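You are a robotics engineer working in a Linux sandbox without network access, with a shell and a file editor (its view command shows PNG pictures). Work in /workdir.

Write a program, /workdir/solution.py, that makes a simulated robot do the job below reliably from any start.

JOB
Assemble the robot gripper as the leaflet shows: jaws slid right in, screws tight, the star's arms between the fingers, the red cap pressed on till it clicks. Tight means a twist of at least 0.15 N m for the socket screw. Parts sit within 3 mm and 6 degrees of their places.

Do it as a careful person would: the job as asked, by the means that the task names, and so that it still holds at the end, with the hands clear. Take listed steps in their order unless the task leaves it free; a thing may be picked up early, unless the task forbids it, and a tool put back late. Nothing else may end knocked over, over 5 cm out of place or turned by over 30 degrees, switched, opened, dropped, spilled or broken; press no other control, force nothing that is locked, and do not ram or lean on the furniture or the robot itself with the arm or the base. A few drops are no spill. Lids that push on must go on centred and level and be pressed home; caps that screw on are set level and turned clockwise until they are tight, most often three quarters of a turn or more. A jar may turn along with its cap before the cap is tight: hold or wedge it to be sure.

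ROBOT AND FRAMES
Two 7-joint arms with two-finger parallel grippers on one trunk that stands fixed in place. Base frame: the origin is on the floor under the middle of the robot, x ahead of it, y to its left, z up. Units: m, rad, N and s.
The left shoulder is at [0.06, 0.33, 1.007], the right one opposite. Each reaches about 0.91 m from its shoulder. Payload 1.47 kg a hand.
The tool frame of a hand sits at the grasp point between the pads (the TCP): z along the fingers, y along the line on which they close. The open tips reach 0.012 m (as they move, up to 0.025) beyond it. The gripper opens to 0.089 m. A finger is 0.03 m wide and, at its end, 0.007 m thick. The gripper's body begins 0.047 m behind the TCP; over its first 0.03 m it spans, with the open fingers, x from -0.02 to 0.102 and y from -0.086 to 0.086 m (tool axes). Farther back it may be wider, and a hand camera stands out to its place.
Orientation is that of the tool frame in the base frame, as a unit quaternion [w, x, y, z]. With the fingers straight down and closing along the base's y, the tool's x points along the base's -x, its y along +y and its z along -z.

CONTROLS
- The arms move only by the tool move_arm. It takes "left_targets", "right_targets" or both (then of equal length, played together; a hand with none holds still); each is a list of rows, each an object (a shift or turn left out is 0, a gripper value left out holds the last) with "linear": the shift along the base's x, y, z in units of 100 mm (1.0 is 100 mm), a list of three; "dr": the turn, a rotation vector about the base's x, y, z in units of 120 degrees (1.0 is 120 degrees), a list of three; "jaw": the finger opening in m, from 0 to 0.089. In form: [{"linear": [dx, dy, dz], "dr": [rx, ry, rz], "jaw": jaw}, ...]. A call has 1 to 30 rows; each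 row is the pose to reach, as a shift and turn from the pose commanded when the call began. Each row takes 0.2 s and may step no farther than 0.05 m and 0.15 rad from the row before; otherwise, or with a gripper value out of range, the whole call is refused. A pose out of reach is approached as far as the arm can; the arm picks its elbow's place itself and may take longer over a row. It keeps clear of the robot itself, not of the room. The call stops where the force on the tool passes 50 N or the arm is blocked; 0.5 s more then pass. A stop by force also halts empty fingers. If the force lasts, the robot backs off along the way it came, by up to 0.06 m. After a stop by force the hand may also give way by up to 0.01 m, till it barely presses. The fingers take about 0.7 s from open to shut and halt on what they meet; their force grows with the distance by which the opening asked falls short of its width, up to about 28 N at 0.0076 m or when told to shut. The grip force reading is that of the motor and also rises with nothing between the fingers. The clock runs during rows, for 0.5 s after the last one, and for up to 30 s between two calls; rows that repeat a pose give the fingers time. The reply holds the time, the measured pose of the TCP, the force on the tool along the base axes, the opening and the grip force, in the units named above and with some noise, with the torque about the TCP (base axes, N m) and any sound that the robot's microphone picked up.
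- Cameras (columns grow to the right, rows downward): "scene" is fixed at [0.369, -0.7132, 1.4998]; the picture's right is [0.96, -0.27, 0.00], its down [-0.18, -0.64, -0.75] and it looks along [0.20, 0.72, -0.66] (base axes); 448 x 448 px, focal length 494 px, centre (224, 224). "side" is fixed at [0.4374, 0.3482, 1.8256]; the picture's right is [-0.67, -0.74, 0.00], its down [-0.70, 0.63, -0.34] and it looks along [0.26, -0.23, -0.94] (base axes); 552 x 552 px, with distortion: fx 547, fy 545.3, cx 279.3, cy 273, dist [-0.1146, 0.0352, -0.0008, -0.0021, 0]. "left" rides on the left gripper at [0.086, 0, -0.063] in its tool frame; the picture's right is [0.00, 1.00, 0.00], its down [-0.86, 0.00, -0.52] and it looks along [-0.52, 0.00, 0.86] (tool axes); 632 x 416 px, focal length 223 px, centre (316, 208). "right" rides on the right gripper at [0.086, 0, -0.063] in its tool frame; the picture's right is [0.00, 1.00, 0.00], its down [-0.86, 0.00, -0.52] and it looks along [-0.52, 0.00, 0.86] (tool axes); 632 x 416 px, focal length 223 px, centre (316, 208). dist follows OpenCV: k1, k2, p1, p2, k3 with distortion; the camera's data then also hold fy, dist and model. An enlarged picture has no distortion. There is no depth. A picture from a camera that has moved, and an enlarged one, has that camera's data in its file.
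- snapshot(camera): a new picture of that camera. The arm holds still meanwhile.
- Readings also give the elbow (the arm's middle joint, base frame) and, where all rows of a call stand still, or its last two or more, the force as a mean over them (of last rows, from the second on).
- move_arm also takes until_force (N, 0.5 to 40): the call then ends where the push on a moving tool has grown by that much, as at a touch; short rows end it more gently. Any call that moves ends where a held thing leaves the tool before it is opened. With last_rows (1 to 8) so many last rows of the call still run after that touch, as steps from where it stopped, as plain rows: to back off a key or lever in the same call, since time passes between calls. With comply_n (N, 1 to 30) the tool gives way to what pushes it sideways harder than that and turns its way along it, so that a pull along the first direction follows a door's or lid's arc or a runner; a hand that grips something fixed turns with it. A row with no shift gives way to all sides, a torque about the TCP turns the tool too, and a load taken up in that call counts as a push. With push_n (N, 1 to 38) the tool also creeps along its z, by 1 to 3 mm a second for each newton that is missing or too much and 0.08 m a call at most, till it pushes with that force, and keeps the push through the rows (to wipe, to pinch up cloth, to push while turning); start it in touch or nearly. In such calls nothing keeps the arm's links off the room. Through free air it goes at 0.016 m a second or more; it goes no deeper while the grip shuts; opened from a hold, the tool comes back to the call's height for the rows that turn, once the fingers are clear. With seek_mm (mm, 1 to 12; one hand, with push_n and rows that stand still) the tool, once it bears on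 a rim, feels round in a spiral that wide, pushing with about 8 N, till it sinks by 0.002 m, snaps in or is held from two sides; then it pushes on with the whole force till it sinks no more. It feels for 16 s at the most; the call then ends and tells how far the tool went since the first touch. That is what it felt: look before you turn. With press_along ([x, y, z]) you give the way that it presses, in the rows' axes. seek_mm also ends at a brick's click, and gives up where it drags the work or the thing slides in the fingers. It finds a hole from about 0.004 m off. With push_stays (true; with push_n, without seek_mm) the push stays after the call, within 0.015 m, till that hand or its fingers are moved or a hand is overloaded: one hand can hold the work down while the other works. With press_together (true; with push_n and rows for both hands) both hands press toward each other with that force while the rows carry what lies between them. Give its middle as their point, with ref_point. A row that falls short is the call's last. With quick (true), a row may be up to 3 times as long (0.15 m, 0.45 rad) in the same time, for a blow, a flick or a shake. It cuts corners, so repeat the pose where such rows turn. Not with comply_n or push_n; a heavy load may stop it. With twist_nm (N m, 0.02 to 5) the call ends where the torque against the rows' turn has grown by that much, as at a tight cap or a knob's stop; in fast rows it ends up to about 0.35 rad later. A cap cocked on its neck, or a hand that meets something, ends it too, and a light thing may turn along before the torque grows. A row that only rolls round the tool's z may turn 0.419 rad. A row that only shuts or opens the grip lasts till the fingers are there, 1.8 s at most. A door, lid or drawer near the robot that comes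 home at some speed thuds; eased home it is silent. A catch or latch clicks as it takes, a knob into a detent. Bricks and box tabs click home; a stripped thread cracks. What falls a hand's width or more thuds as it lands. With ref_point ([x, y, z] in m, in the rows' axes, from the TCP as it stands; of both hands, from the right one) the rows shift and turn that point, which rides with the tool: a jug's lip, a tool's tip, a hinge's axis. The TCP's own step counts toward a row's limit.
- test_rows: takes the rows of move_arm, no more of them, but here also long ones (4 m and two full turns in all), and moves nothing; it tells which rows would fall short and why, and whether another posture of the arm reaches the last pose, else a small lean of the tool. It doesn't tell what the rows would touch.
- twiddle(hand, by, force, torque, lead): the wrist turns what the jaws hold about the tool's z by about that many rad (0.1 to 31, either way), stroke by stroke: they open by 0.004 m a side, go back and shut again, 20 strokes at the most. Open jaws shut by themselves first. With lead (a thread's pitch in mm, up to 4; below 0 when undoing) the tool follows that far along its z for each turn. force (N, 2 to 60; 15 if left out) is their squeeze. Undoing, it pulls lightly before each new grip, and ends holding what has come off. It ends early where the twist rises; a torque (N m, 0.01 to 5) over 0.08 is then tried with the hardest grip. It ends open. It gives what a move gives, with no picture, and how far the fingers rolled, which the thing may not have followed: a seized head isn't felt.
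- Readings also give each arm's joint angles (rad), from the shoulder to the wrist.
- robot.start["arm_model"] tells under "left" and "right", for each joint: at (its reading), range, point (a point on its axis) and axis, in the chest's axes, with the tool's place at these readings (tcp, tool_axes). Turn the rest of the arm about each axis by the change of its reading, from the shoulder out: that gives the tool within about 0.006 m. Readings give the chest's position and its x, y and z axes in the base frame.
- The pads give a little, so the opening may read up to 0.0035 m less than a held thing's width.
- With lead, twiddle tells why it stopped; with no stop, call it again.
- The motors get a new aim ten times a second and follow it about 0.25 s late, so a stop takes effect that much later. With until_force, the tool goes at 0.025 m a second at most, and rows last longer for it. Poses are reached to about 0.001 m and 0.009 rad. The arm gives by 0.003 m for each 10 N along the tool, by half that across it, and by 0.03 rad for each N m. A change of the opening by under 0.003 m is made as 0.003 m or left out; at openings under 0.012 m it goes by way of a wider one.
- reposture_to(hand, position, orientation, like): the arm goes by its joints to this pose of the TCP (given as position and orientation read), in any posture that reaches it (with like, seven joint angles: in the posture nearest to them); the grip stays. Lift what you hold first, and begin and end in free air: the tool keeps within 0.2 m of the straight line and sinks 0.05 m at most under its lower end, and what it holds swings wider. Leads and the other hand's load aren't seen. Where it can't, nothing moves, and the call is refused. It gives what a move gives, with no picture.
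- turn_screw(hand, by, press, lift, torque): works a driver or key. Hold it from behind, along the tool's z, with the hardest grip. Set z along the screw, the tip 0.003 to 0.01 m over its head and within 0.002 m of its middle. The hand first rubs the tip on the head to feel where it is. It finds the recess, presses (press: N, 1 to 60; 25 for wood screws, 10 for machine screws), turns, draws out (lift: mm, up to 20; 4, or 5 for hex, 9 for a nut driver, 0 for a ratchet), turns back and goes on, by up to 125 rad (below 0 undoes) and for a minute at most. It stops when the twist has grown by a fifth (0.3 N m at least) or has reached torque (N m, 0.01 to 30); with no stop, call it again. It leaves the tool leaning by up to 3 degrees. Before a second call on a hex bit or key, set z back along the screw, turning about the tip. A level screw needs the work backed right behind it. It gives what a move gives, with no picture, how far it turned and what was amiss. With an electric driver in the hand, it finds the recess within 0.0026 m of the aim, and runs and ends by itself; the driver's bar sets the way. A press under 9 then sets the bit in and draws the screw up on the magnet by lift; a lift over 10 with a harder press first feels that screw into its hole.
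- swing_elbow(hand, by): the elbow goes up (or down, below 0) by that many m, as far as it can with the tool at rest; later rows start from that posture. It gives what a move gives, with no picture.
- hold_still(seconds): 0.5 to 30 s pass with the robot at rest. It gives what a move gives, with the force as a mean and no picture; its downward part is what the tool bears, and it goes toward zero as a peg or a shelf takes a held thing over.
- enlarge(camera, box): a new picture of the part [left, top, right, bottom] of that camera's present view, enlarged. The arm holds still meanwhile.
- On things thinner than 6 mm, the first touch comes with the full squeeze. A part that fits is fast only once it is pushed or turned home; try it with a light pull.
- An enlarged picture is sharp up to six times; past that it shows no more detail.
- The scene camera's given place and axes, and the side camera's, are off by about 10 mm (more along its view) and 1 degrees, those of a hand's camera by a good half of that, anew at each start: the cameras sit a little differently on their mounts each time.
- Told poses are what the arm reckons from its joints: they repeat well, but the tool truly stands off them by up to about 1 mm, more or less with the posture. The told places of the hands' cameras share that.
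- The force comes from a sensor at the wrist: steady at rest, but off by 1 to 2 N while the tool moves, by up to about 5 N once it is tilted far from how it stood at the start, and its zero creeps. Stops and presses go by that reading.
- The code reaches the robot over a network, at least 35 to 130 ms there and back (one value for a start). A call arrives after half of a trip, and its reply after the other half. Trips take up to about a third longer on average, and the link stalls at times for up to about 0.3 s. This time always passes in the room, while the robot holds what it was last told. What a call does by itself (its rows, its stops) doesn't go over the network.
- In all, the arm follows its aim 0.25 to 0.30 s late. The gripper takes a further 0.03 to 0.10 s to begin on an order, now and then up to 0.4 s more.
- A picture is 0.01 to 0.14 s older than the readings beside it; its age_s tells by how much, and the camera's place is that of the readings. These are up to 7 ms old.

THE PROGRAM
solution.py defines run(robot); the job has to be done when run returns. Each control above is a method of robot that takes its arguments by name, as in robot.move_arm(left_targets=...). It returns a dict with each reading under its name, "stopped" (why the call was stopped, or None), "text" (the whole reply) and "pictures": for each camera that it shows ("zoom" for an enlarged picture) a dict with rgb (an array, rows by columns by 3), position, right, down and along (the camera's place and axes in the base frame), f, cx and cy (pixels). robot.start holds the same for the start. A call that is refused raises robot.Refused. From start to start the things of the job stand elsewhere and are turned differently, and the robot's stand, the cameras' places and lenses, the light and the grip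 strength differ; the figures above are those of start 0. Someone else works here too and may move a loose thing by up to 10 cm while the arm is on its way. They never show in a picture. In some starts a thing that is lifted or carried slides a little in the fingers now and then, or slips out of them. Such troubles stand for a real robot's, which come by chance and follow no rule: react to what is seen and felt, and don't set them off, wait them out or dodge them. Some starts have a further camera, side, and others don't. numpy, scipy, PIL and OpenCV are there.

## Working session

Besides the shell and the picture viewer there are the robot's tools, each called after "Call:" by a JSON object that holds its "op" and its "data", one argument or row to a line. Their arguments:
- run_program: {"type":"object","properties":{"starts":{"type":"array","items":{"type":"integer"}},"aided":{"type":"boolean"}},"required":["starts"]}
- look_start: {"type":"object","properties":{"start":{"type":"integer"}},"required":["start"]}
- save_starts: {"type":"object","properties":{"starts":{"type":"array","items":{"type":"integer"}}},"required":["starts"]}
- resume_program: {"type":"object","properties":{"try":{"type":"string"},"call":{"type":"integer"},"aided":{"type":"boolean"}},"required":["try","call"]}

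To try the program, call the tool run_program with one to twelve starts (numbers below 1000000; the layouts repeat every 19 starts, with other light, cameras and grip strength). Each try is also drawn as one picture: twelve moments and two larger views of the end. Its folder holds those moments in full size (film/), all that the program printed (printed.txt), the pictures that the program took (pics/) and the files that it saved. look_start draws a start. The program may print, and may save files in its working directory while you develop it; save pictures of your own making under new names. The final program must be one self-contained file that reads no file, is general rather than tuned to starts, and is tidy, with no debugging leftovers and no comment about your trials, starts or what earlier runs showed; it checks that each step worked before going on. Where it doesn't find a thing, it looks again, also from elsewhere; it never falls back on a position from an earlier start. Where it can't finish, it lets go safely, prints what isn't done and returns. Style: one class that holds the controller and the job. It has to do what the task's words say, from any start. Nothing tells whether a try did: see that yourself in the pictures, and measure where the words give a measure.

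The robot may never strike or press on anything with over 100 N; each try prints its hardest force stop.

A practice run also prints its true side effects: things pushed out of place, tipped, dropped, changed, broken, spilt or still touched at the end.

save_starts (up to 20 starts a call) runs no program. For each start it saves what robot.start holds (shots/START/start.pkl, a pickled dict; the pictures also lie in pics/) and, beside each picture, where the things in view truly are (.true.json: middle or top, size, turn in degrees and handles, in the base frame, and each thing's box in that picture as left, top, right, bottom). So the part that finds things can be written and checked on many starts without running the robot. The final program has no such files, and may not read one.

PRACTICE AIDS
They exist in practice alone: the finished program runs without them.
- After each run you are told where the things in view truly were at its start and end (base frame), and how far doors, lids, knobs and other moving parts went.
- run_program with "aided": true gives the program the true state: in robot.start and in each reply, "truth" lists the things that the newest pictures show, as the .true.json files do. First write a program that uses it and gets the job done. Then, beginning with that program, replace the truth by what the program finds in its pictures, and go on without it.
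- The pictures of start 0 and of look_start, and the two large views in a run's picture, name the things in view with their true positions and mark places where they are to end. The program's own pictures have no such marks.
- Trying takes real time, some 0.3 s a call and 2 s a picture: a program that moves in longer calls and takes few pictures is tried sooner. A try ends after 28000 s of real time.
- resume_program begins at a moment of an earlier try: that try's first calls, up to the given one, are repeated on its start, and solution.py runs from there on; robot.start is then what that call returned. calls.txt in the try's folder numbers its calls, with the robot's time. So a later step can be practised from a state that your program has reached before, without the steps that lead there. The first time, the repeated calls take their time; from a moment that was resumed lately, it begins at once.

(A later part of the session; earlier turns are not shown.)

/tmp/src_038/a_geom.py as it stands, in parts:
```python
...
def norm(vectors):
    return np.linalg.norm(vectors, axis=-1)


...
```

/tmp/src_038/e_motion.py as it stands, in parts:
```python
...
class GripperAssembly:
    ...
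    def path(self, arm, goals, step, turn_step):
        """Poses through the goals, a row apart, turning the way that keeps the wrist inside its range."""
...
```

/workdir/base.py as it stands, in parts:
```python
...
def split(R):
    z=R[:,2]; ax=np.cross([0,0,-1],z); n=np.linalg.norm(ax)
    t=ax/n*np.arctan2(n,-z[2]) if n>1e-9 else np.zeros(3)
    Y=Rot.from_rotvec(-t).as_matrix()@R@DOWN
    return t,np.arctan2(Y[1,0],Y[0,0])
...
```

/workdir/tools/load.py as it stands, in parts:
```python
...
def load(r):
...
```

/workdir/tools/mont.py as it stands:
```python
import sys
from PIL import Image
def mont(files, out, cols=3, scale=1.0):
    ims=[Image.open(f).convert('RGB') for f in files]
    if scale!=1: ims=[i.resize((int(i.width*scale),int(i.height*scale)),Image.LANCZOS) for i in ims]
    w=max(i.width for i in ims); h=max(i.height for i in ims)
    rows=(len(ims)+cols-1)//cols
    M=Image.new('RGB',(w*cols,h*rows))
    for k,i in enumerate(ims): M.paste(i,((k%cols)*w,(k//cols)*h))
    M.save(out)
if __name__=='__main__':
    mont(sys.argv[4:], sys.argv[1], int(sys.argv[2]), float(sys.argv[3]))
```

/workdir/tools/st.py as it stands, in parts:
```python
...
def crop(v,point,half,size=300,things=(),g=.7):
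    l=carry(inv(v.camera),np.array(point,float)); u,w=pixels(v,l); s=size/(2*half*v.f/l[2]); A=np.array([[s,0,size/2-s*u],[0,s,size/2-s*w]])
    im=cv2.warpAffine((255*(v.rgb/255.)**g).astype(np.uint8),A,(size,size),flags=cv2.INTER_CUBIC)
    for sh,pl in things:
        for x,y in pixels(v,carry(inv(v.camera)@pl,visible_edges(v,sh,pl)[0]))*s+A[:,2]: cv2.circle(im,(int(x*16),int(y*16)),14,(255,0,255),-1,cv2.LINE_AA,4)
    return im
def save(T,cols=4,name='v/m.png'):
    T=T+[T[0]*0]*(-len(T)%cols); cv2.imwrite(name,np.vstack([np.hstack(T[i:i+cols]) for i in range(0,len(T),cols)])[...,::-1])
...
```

```bash
cd /workdir && f=""; for n in 476 486 496 507 517 527 578 599 609 620 630 640 644 655 659 669 673 683 687 836 840 993 997 1007 1011 1022 1032 1042 1094 1145 1187 1277 1288 1376 1530 1548; do f="$f runs/038_start61/pics/$(printf %03d $n)_zoom.png"; done; python3 tools/mont.py v/m.png 6 0.5 $f; cat runs/038_start61/pics/476_zoom.json; python3 - <<'E'
import json,glob,numpy as np,os
fs=sorted(glob.glob('/workdir/runs/038_start61/pics/*_zoom.json'),key=lambda s:int(os.path.basename(s).split('_')[0]))
prev=None
for f in fs:
    n=int(os.path.basename(f).split('_')[0])
    if n<470 or n>2130: continue
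    d=json.load(open(f))
    p=np.array(d['position'])
    if prev is not None and np.linalg.norm(p-prev)<3e-4 and n-pn==1: continue
    prev=p;pn=n
    print(n,np.round(p*1000,1), end=' | ')
E
```

```text
{"position": [0.779, 0.07, 1.108], "right": [0.495, -0.8689, -0.005], "down": [-0.8686, -0.495, 0.0215], "along": [-0.0212, -0.0062, -0.9997], "f": 1344.7, "cx": 331.0, "cy": -65.9, "age_s": 0.025}472 [ 783.8   71.4 1108.5] | 476 [ 779.   70. 1108.] | 486 [ 765.3   83.6 1108.3] | 496 [ 766.7   84.3 1109. ] | 507 [ 767.3   83.4 1109. ] | 517 [ 766.7   83.8 1108.8] | 527 [ 765.9   84.8 1109.5] | 537 [ 766.2   84.3 1109.9] | 548 [ 766.7   84.3 1110. ] | 558 [ 766.6   84.5 1109.6] | 568 [ 767.1   85.1 1110.4] | 579 [ 767.8   85.3 1110.2] | 589 [ 767.1   85.  1110.8] | 599 [ 766.2   84.2 1110.6] | 609 [ 765.9   84.9 1110.5] | 620 [ 767.    84.8 1110.5] | 630 [ 765.4   85.4 1110.7] | 640 [ 766.5   85.  1110.6] | 644 [ 784.8   58.7 1111. ] | 655 [ 766.    84.  1110.6] | 659 [ 783.6   61.5 1110.9] | 669 [ 766.9   83.8 1111. ] | 673 [ 782.3   66.2 1110.7] | 683 [ 766.8   84.  1110.6] | 687 [ 783.9   62.4 1110.9] | 698 [ 767.6   84.  1111.4] | 702 [ 781.9   66.7 1112.1] | 712 [ 766.9   84.2 1111.6] | 716 [ 784.2   63.1 1111. ] | 726 [ 765.9   84.3 1111.6] | 727 [ 766.    84.1 1111.9] | 730 [ 784.    62.1 1111.3] | 741 [ 767.4   85.  1113.3] | 751 [ 767.    84.9 1112. ] | 755 [ 782.1   68.5 1112. ] | 765 [ 767.4   84.5 1112.2] | 769 [ 784.5   61.5 1111.7] | 779 [ 767.7   84.8 1113.3] | 783 [ 783.9   61.2 1111.5] | 794 [ 767.1   85.  1113.1] | 798 [ 784.5   62.7 1112.2] | 808 [ 768.1   84.3 1112. ] | 812 [ 784.4   60.  1110.8] | 822 [ 766.9   84.2 1113. ] | 826 [ 783.5   62.  1112.1] | 836 [ 767.3   84.5 1112.9] | 841 [ 785.2   60.9 1112.4] | 851 [ 766.9   84.5 1112.9] | 855 [ 784.4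   59.3 1112.4] | 865 [ 767.1   84.3 1112.6] | 869 [ 785.2   57.1 1113.2] | 879 [ 767.5   84.5 1113.3] | 883 [ 783.2   67.2 1113. ] | 893 [ 768.2   84.  1113.2] | 898 [ 782.7   67.5 1113. ] | 908 [ 768.    84.5 1113.4] | 912 [ 784.5   63.6 1113.3] | 922 [ 767.2   84.7 1113.7] | 926 [ 783.    66.7 1112.9] | 936 [ 767.8   84.5 1113.3] | 940 [ 783.    66.6 1113.4] | 950 [ 768.2   84.4 1113.2] | 955 [ 785.5   61.1 1112.9] | 965 [ 768.4   84.5 1114.1] | 969 [ 784.8   63.1 1113.6] | 979 [ 767.8   83.9 1113.3] | 983 [ 784.9   60.7 1114.1] | 993 [ 768.1   84.3 1114.6] | 997 [ 782.6   67.5 1113.6] | 1007 [ 767.1   85.5 1113.2] | 1011 [ 784.9   61.8 1114. ] | 1022 [ 767.8   84.4 1114.5] | 1032 [ 766.5   84.5 1113.7] | 1042 [ 766.3   84.4 1113.6] | 1052 [ 766.6   84.  1113.4] | 1063 [ 768.7   83.4 1112.2] | 1074 [ 767.7   84.3 1114. ] | 1084 [ 768.    84.7 1113.8] | 1094 [ 768.2   84.2 1114. ] | 1104 [ 765.8   84.5 1114.3] | 1114 [ 766.9   85.1 1115. ] | 1124 [ 767.1   84.2 1114.7] | 1135 [ 768.8   83.6 1114.2] | 1145 [ 769.1   84.2 1114.3] | 1156 [ 769.    84.2 1113.7] | 1166 [ 769.8   84.4 1114.8] | 1176 [ 767.7   85.  1115.5] | 1187 [ 768.9   83.6 1114.5] | 1199 [ 839.3 -185.6 1011.4] | 1201 [ 839.3 -185.6 1011.4] | 1207 [ 683.4    7.8 1009.3] | 1209 [ 728.2   60.5 1018.1] | 1211 [ 660.5   48.1 1010.5] | 1213 [ 757.   -39.6 1144.5] | 1215 [ 821.5 -121.1 1148.6] | 1217 [ 777.4 -259.  1144. ] | 1219 [ 607.4 -129.5 1144. ] | 1221 [ 626.7 -409.1 1144. ] | 1223 [ 828.1 -409.  1144.2] | 1227 [ 823.3  508.4 1144.3] | 1229 [ 625.8  509.7 1142.5] | 1231 [ 605.4  229.5 1142.5] | 1233 [ 775.9  360.  1143. ] | 1235 [ 826.4  219.1 1142.5] | 1237 [ 756.7  138.6 1142.4] | 1241 [ 835.4 -264.9 1027.4] | 1243 [ 778.1 -172.7 1020.9] | 1246 [ 829.1 -199.5  987.2] | 1253 [ 857.3 -224.1 1023.3] | 1255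 [ 857.3 -224.1 1023.3] | 1260 [ 860.3 -224.7 1053.5] | 1262 [ 834.2 -284.7 1021.6] | 1264 [ 822.1 -168.8 1024.5] | 1267 [ 835.6 -224.2  987.4] | 1274 [ 784.3   71.7 1108.1] | 1277 [ 770.    81.6 1107.5] | 1288 [ 766.5   83.5 1105.6] | 1299 [ 765.6   83.3 1104.8] | 1311 [ 766.4   82.5 1103.4] | 1322 [ 766.3   82.6 1103.6] | 1323 [ 766.2   82.6 1103.9] | 1332 [ 766.2   81.7 1102.7] | 1343 [ 766.2   83.1 1104.5] | 1354 [ 767.2   82.1 1105. ] | 1365 [ 766.1   81.2 1104.5] | 1376 [ 763.    84.7 1104.2] | 1386 [ 765.9   82.9 1103.7] | 1397 [ 764.8   82.7 1103.5] | 1408 [ 766.7   80.9 1105.2] | 1418 [ 765.6   80.7 1105. ] | 1428 [ 766.6   80.9 1102.4] | 1439 [ 767.2   80.6 1104.4] | 1451 [ 767.1   80.7 1103.8] | 1462 [ 765.7   81.4 1103.2] | 1473 [ 767.    80.3 1104.3] | 1485 [ 766.7   81.2 1103.3] | 1496 [ 765.7   80.1 1105.3] | 1507 [ 765.6   80.3 1105.3] | 1519 [ 767.3   79.6 1104.6] | 1530 [ 766.8   79.6 1103.6] | 1545 [ 730.4  100.7 1111. ] | 1548 [ 727.1   97.6 1110.5] | 1560 [ 721.6  104.7 1110.6] | 1571 [ 721.6  103.2 1110.8] | 1582 [ 720.5  103.2 1111.2] | 1594 [ 720.4  103.2 1110.8] | 1605 [ 720.5  103.2 1109.9] | 1616 [ 720.   102.6 1111.1] | 1627 [ 719.9  102.6 1111. ] | 1637 [ 719.8  102.1 1109.8] | 1648 [ 721.   101.6 1110. ] | 1659 [ 720.5  101.6 1110.4] | 1670 [ 719.   101.3 1111.2] | 1682 [ 720.3  100.5 1110.8] | 1692 [ 719.7  101.  1110.2] | 1703 [ 720.   100.1 1110.1] | 1714 [ 719.6  100.8 1110.4] | 1725 [ 719.3  100.9 1111.2] | 1736 [ 719.6  100.4 1111.3] | 1747 [ 719.2  100.2 1112.1] | 1758 [ 719.5   98.8 1112. ] | 1759 [ 719.4   98.7 1112.4] | 1770 [ 719.6   99.3 1110.3] | 1781 [ 718.9   99.5 1110.9] | 1792 [ 718.6   99.4 1110.9] | 1803 [ 851.4 -224.2 1014.8] | 1805 [ 851.4 -224.2 1014.8] | 1810 [ 850.8 -224.4 1056.6] | 1812 [ 683.7    8.  1010.3] | 1814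 [ 728.7   60.3 1017.6] | 1816 [ 660.6   48.4 1010.5] | 1818 [ 833.2 -284.9 1021.2] | 1820 [ 808.2 -161.9 1019.5] | 1823 [ 845.1 -223.4  987.5] | 1831 [ 736.2  108.2 1100.3] | 1834 [ 728.4  110.9 1099.1] | 1846 [ 724.   114.8 1097.5] | 1859 [ 723.6  113.7 1097.7] | 1870 [ 724.6  112.4 1097. ] | 1881 [ 725.6  111.8 1096.5] | 1892 [ 724.9  112.6 1098.5] | 1907 [ 738.7   44.2 1104. ] | 1910 [ 695.2   67.  1104.4] | 1920 [ 695.    66.8 1107.2] | 1924 [ 727.4   52.3 1106.2] | 1935 [ 696.3   66.2 1107.1] | 1939 [ 727.5   51.9 1104.6] | 1952 [ 693.9   67.1 1105. ] | 1963 [ 694.5   67.9 1104.9] | 1967 [ 730.6   48.3 1104.8] | 1978 [ 694.5   67.7 1103.6] | 1989 [ 695.6   67.1 1102.9] | 2000 [ 696.8   66.9 1103.8] | 2010 [ 695.5   67.7 1103.6] | 2021 [ 695.1   67.8 1102.6] | 2032 [ 695.5   67.9 1103. ] | 2045 [ 695.5   68.5 1102.5] | 2056 [ 695.2   67.9 1102.2] | 2067 [ 695.8   69.2 1103.1] | 2078 [ 691.1   68.4 1102.2] | 2089 [ 695.6   65.8 1103. ] | 2099 [ 695.2   66.5 1102.1] | 2110 [ 696.    66.5 1102.6] | 2125 [ 864.4 -222.5 1006.5] | 2127 [ 864.4 -222.5 1006.5] | Traceback (most recent call last):
  File "/workdir/tools/mont.py", line 12, in <module>
    mont(sys.argv[4:], sys.argv[1], int(sys.argv[2]), float(sys.argv[3]))
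    ~~~~^^^^^^^^^^^^^^^^^^^^^^^^^^^^^^^^^^^^^^^^^^^^^^^^^^^^^^^^^^^^^^^^^
  File "/workdir/tools/mont.py", line 4, in mont
    ims=[Image.open(f).convert('RGB') for f in files]
         ~~~~~~~~~~^^^
    fp = builtins.open(filename, "rb")
FileNotFoundError: [Errno 2] No such file or directory: 'runs/038_start61/pics/578_zoom.png'
```

View /workdir/v/m.png

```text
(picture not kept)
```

```bash
cd /workdir && f=""; for n in 476 486 496 507 517 527 579 599 609 620 630 640 644 655 659 669 673 683 687 836 841 993 997 1007 1011 1022 1032 1094 1145 1187 1277 1288 1299 1376 1462 1530; do f="$f runs/038_start61/pics/$(printf %03d $n)_zoom.png"; done; python3 tools/mont.py v/m.png 6 0.5 $f
```

```text
(no output)
```

View /workdir/v/m.png

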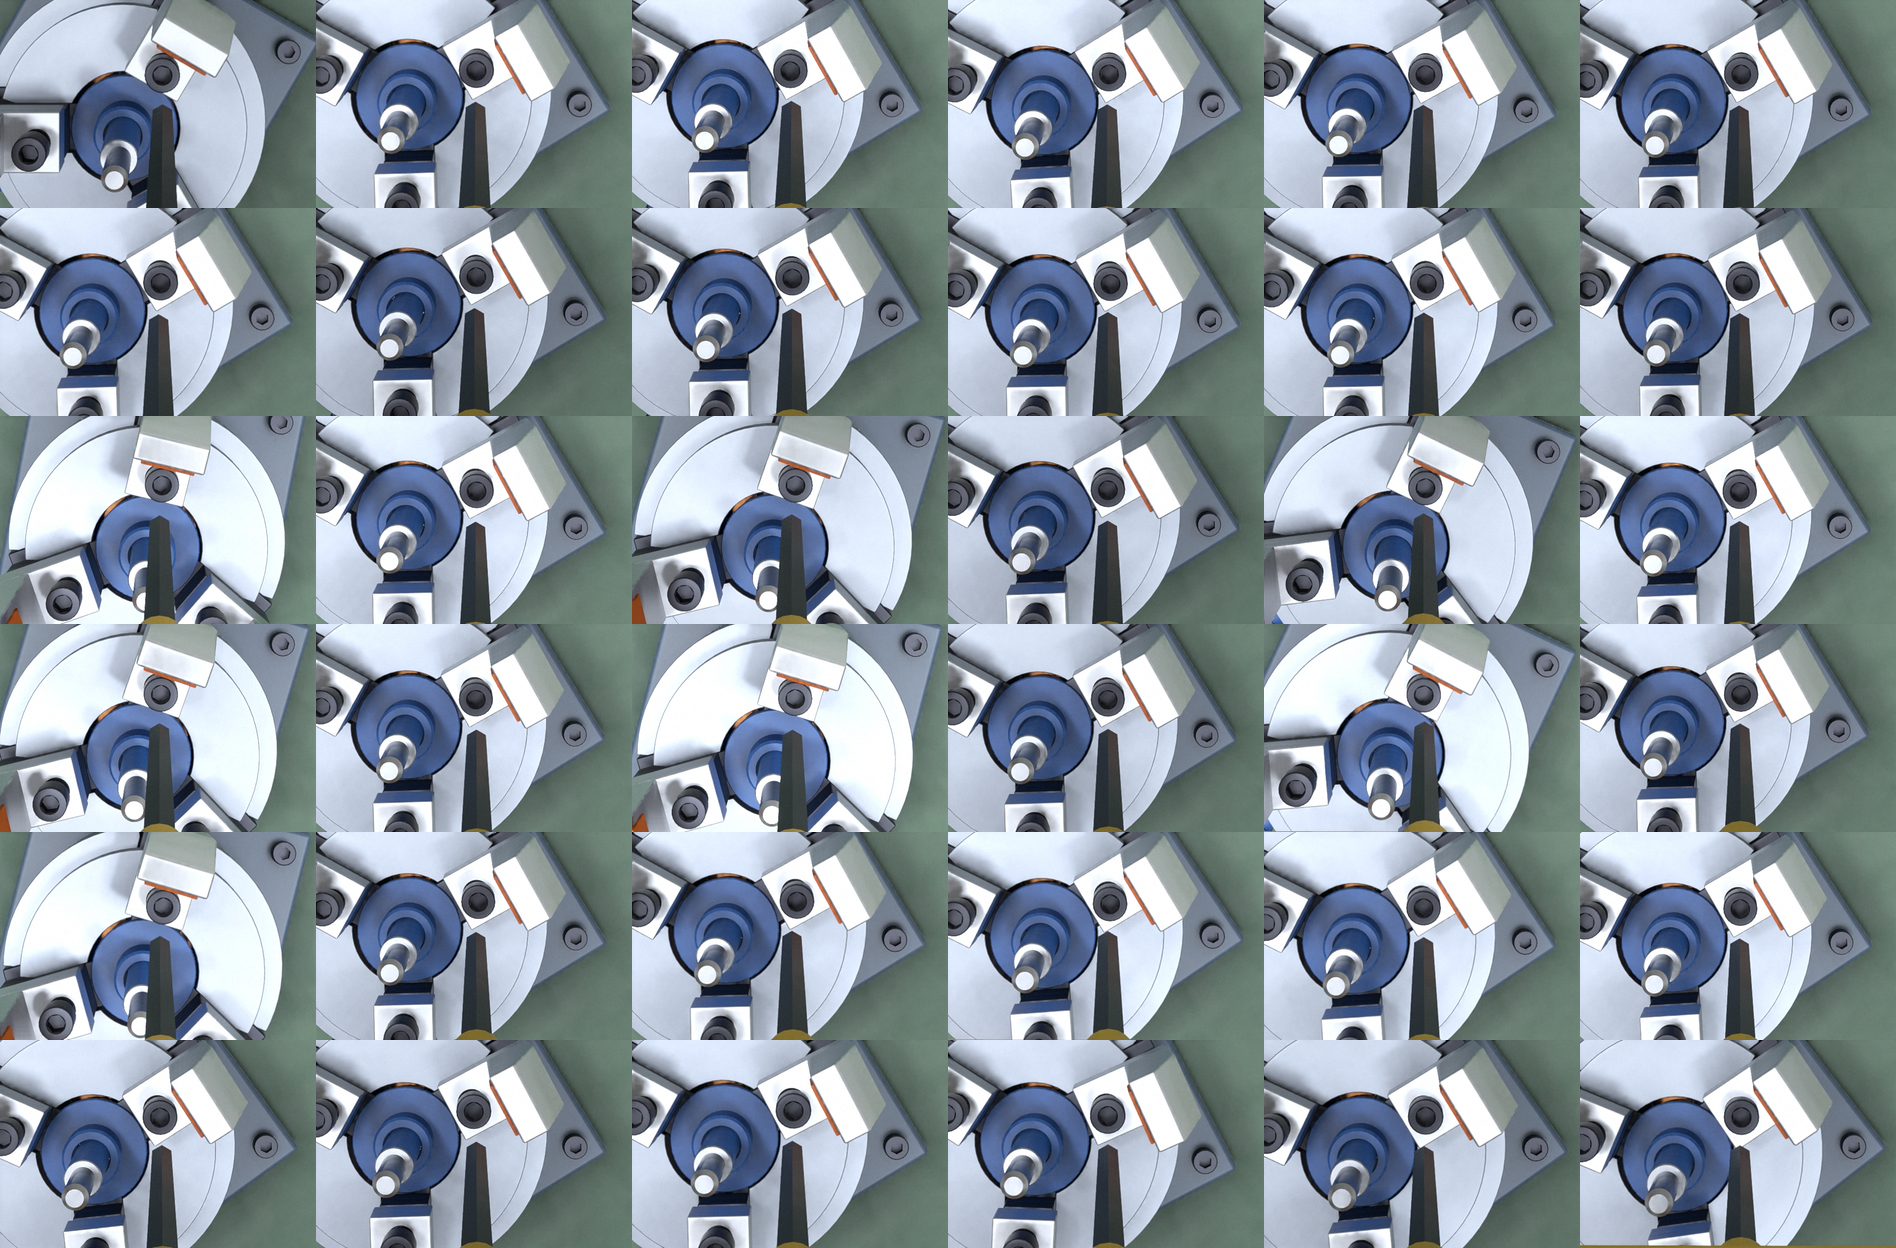

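```bash
cd /workdir && python3 - <<'E'
from PIL import Image, ImageDraw
ns=[486,496,507,579,630,640,655,836,1007,1022,1094,1187,1277,1288,1299,1311,1322,1332,1343,1376,1418,1462,1496,1530]
W=Image.new('RGB',(6*330,4*330))
for i,n in enumerate(ns):
    im=Image.open(f'runs/038_start61/pics/{n:03d}_zoom.png').convert('RGB').crop((265,90,375,200)).resize((330,330),Image.LANCZOS)
    im=im.point(lambda v:255*(v/255)**0.65)
    ImageDraw.Draw(im).text((4,4),str(n),fill=(255,0,0))
    W.paste(im,(i%6*330,i//6*330))
W.save('v/m.png')
E
sed -n 2094,2321p solution.py
```

```text
    # ------------------------------------------------------------ the leaflet's steps

    def seats(self, kind):
        """The seats for this kind of part that are still empty."""
        host, offsets, depth, _ = SEATS.get(kind, (None, [], 0, 0))
        taken = [thing.seat for thing in self.each(kind) if thing.seat]
        return [Record(kind=kind, host=thing, offset=offset, depth=depth * MM)
                for thing in self.each(host) for offset in offsets
                if not any(seat.host is thing and seat.offset is offset for seat in taken)]

    @staticmethod
    def astray(thing):
        """How far a fitted thing is off its seat: along the seat's x, y and z, and turned about its z."""
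        error = inv(thing.seat.host.place @ thing.seat.offset) @ thing.place
        folds = thing.shape.folds
        return np.r_[error[:3, 3], wrap(heading(error[:3, 0]), 2 * np.pi / folds) if folds else 0]

    def press(self, arm, force, way):
        """Presses straight down in small steps till it clicks or the force or the way is spent, and eases off again.
        The arm gives sideways under the load, which each step sets right. Tells whether it clicked."""
        aim, tool, free = self.aim(arm), arm.tool, arm.force
        for _ in range(round(way / PRESS_STEP)):
            self.go(arm, pose((tool - arm.tool)[:3, 3] * (1.5, 1.5, 0) - UP * PRESS_STEP) @ self.aim(arm))
            clicked = any(word in self.reply["text"].partition("heard:")[2] for word in ("snap", "click"))
            if clicked or arm.force[2] - free[2] > force:
                break
        self.go(arm, raised(aim, (arm.tool - aim)[2, 3]), step=0.008)
        return clicked

    def poke(self, spot, yaw, force):
        """Presses on a spot with the shut fingers. Tells whether it clicked or the fingers got down to the spot."""
        arm = self.arms[self.working]
        facing = heading(spot - arm.shoulder) + np.pi
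        tool = self.within_reach(arm, tool_pose(spot + UP * 0.06, facing + wrap(yaw - facing, np.pi)))
        tool[:3, 3] += spot - carry(tool, UP * tip_reach(0))
        tool = raised(tool, 7 * MM * norm(tool[:2, 2]))
        self.set_opening(arm, 0)
        self.travel(arm, raised(tool, 0.03))
        self.take_bearings(arm)
        self.go(arm, raised(tool, 0.02))
        done = self.press(arm, force, 0.034) or (arm.tool - tool)[2, 3] < 2 * MM
        self.go(arm, raised(tool, 0.03))
        return done

    def press_cap(self, cap):
        """Presses a cap that has not clicked once more."""
        cap.tight = self.poke(carry(cap.seat.host.place @ cap.seat.offset, UP * cap.shape.high[2]), 0, 32)
        if not cap.tight:
            raise RuntimeError("the cap does not click")

    def tap_sleeve(self, sleeve):
        """Taps a sleeve that has stuck in the bore on its rim, at each slot in turn, till it drops."""
        slots = [self.body.place @ mm(rz=angle) for angle in THIRDS]
        for slot in sorted(slots, key=lambda slot: slot[:3, 0] @ sleeve.place[:3, 2]):
            if self.strayed(sleeve):
                self.poke(carry(slot, np.array([9, 0, 83]) * MM), heading(slot[:3, 0]), 5)
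                self.review()

    def put(self, arm, seat):
        """Fits the held thing, lets go of it and checks that it sits right."""
        thing = arm.held
        self.insert(arm, seat)
        thing.seat, thing.fitted = seat, True
        if thing.kind == "cap":
            thing.tight = self.press(arm, 26, 0.055)
        self.let_go(arm)
        thing.place = seat.host.place @ seat.offset
        if self.locate([self.look_at(arm, thing.shape, thing.place)], thing) < 0.35 or self.strayed(thing):
            self.review()

    def fit_part(self, kind):
        """Takes the handiest loose part of a kind to its seat, or to where it can be gripped anew."""
        seats, plans = self.seats(kind), []
        for thing in self.each(kind, fitted=False):
            with contextlib.suppress(RuntimeError):
                plans.append((self.plan(thing, seats), thing))
        if not plans:
            raise RuntimeError(f"no {kind} is in sight and within reach")
        plan, thing = min(plans, key=lambda each: each[0].cost + 0.5 * (each[0].arm.name != self.working))
        self.inspect(plan.arm, thing, lean_and_yaw(plan.start @ plan.grasp.tool)[1])
        plan = self.plan(thing, seats, plan.arm)
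        self.take(thing, plan)
        self.lift(plan.arm)
        if plan.final:
            self.put(plan.arm, plan.seat)
            self.layovers.clear()
        else:
            self.leave(plan.arm, plan.seat, plan.end)
            self.layovers.append(plan.end)

    # ------------------------------------------------------------ checking and mending

    def strayed(self, thing):
        """Whether a part that can slide or turn on its seat has done so, or one that is to drop has not."""
        outward, _, high, turn = self.astray(thing)
        strays = {"sleeve": high > 6 * MM, "jaw": outward > 1.8 * MM, "star": abs(turn) > 3 * DEG}
        return strays.get(thing.kind, False)

    def finger_on(self, jaw):
        return next((finger for finger in self.each("finger", fitted=True) if finger.seat.host is jaw), None)

    def review(self):
        """Measures the assembly from three sides, and strikes from it what is no longer there."""
        arm, views = self.arms[self.working], []
        middle = carry(self.body.place, UP * 0.11)
        for turn in (-1.8, 0, 1.8):
            self.travel(arm, self.viewpoint(arm, middle, heading(middle - arm.shoulder) + np.pi + turn, 0))
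            views.append(self.take_bearings(arm))
        for kind in ("sleeve", "piston", "finger", "jaw", "cover", "dowel", "screw", "star", "cap"):
            for thing in self.each(kind, fitted=True):
                if not (thing.seat.host.fitted and self.is_there(views, thing)):
                    thing.seat, thing.fitted, self.stock_known = None, False, False
        self.reviewed = True

    def is_there(self, views, thing):
        """Measures a fitted part anew. One that the views hardly show counts as there if it is locked in."""
        host = thing.seat.host
        locked = {"sleeve": self.each("piston", fitted=True), "piston": self.each("jaw", fitted=True),
                  "cover": self.each("finger", fitted=True), "jaw": self.finger_on(thing),
                  "dowel": self.finger_on(host)}
        if locked.get(thing.kind):
            return True
        if thing.kind == "screw":
            thing.place[:2, 3] = (host.place @ thing.seat.offset)[:2, 3]
        match = self.locate(views, thing, wide=True)
        if thing.kind == "finger":
            slide = self.astray(thing)[0] / MM
            host.place = host.place @ mm(slide - np.clip(slide, -0.8, 0.8))
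        return match > 0.28 or thing.tight

    def set_right(self, thing):
        """Grips a part that has strayed on its seat (a jaw by its finger) and slides or turns it home."""
        mend = thing.seat.host.place @ thing.seat.offset @ inv(thing.place)
        handle = self.finger_on(thing) or thing
        goal = mend @ handle.place
        plan = self.plan(handle, [])
        plan.likeness = inv(plan.start) @ handle.place
        arm = plan.arm
        self.travel(arm, self.aloft(arm, plan.start @ plan.grasp.tool))
        self.take_bearings(arm)
        self.take(handle, plan)
        self.move(arm, goal @ mm(-0.6 * (thing.kind == "jaw")) @ inv(arm.grip), step=1 * MM, until_force=6)
        self.let_go(arm)
        self.displace(thing, mend)
        handle.place = goal
        self.review()

    def free_hand(self):
        """Gets rid of what the working hand still holds, in the best way that is left."""
        arm = self.arms[self.working]
        for way in (self.let_go,) if arm.held and arm.held.fitted else (self.put_aside, self.lay_down):
            if arm.held:
                with contextlib.suppress(RuntimeError):
                    way(arm)
        if arm.held:
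            raise RuntimeError(f"the {arm.held.kind} can't be put down")

    # ------------------------------------------------------------ the whole job

    def prepare(self):
        self.things = []
        for arm in self.arms.values():
            self.reposture(arm, arm.park)
            self.set_opening(arm, 0.03)
        self.find_body()
        self.calibrate()

    def withdraw(self):
        """Takes the working hand clear, empty."""
        arm = self.arms[self.working]
        if arm.held:
            self.move(arm, raised(self.aim(arm), -0.2), step=0.005, until_force=3)
            self.let_go(arm)
        self.park(arm)

    def steps_left(self):
        """What is still to do, in its order, as (words, action)."""
        steps = []
        for kind in SEATS:
            if len(self.each(kind, fitted=True)) < STOCK[kind]:
                steps.append((f"put the {kind} in place", functools.partial(self.fit_part, kind)))
            mend = self.tap_sleeve if kind == "sleeve" else self.set_right
            steps += [(f"set the {kind} right", functools.partial(mend, thing))
                      for thing in self.each(kind, fitted=True) if self.reviewed and self.strayed(thing)]
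            if kind == "key" and sum(screw.tight for screw in self.each("screw")) < STOCK["screw"]:
                steps.append(("tighten the screws", self.tighten_screws))
        steps += [("press the cap home", functools.partial(self.press_cap, cap))
                  for cap in self.each("cap", fitted=True) if not cap.tight]
        if not self.reviewed:
            steps.append(("check the assembly", self.review))
        return steps

    def work(self):
        for _ in range(MOST_STEPS):
            if not self.steps_left() or self.setbacks > MOST_SETBACKS:
                break
            try:
                self.advance()
            except Exception as trouble:
                print(f"Setback: {trouble}")
                self.setbacks, self.stock_known = self.setbacks + 1, False
        for finish in (self.free_hand, self.withdraw):
                finish()
        left = [words for words, _ in self.steps_left()]
        print("Not done: " + ", ".join(left) if left else "The gripper is assembled.")

    def advance(self):
        """Takes the next step; after a setback, it first finds out how things stand."""
        if self.bench is None:
            self.prepare()
        self.free_hand()
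        if abs(self.arms[self.working].joints[2]) > 0.9:
            self.park(self.arms[self.working])
        if self.stock_known:
            _, action = self.steps_left()[0]
            self.reviewed = False
            action()
            self.setbacks = 0
        else:
            if self.each("sleeve", fitted=True) and not self.reviewed:
                self.review()
            self.take_stock()
            self.stock_known = True


def run(robot):
    GripperAssembly(robot).work()
```

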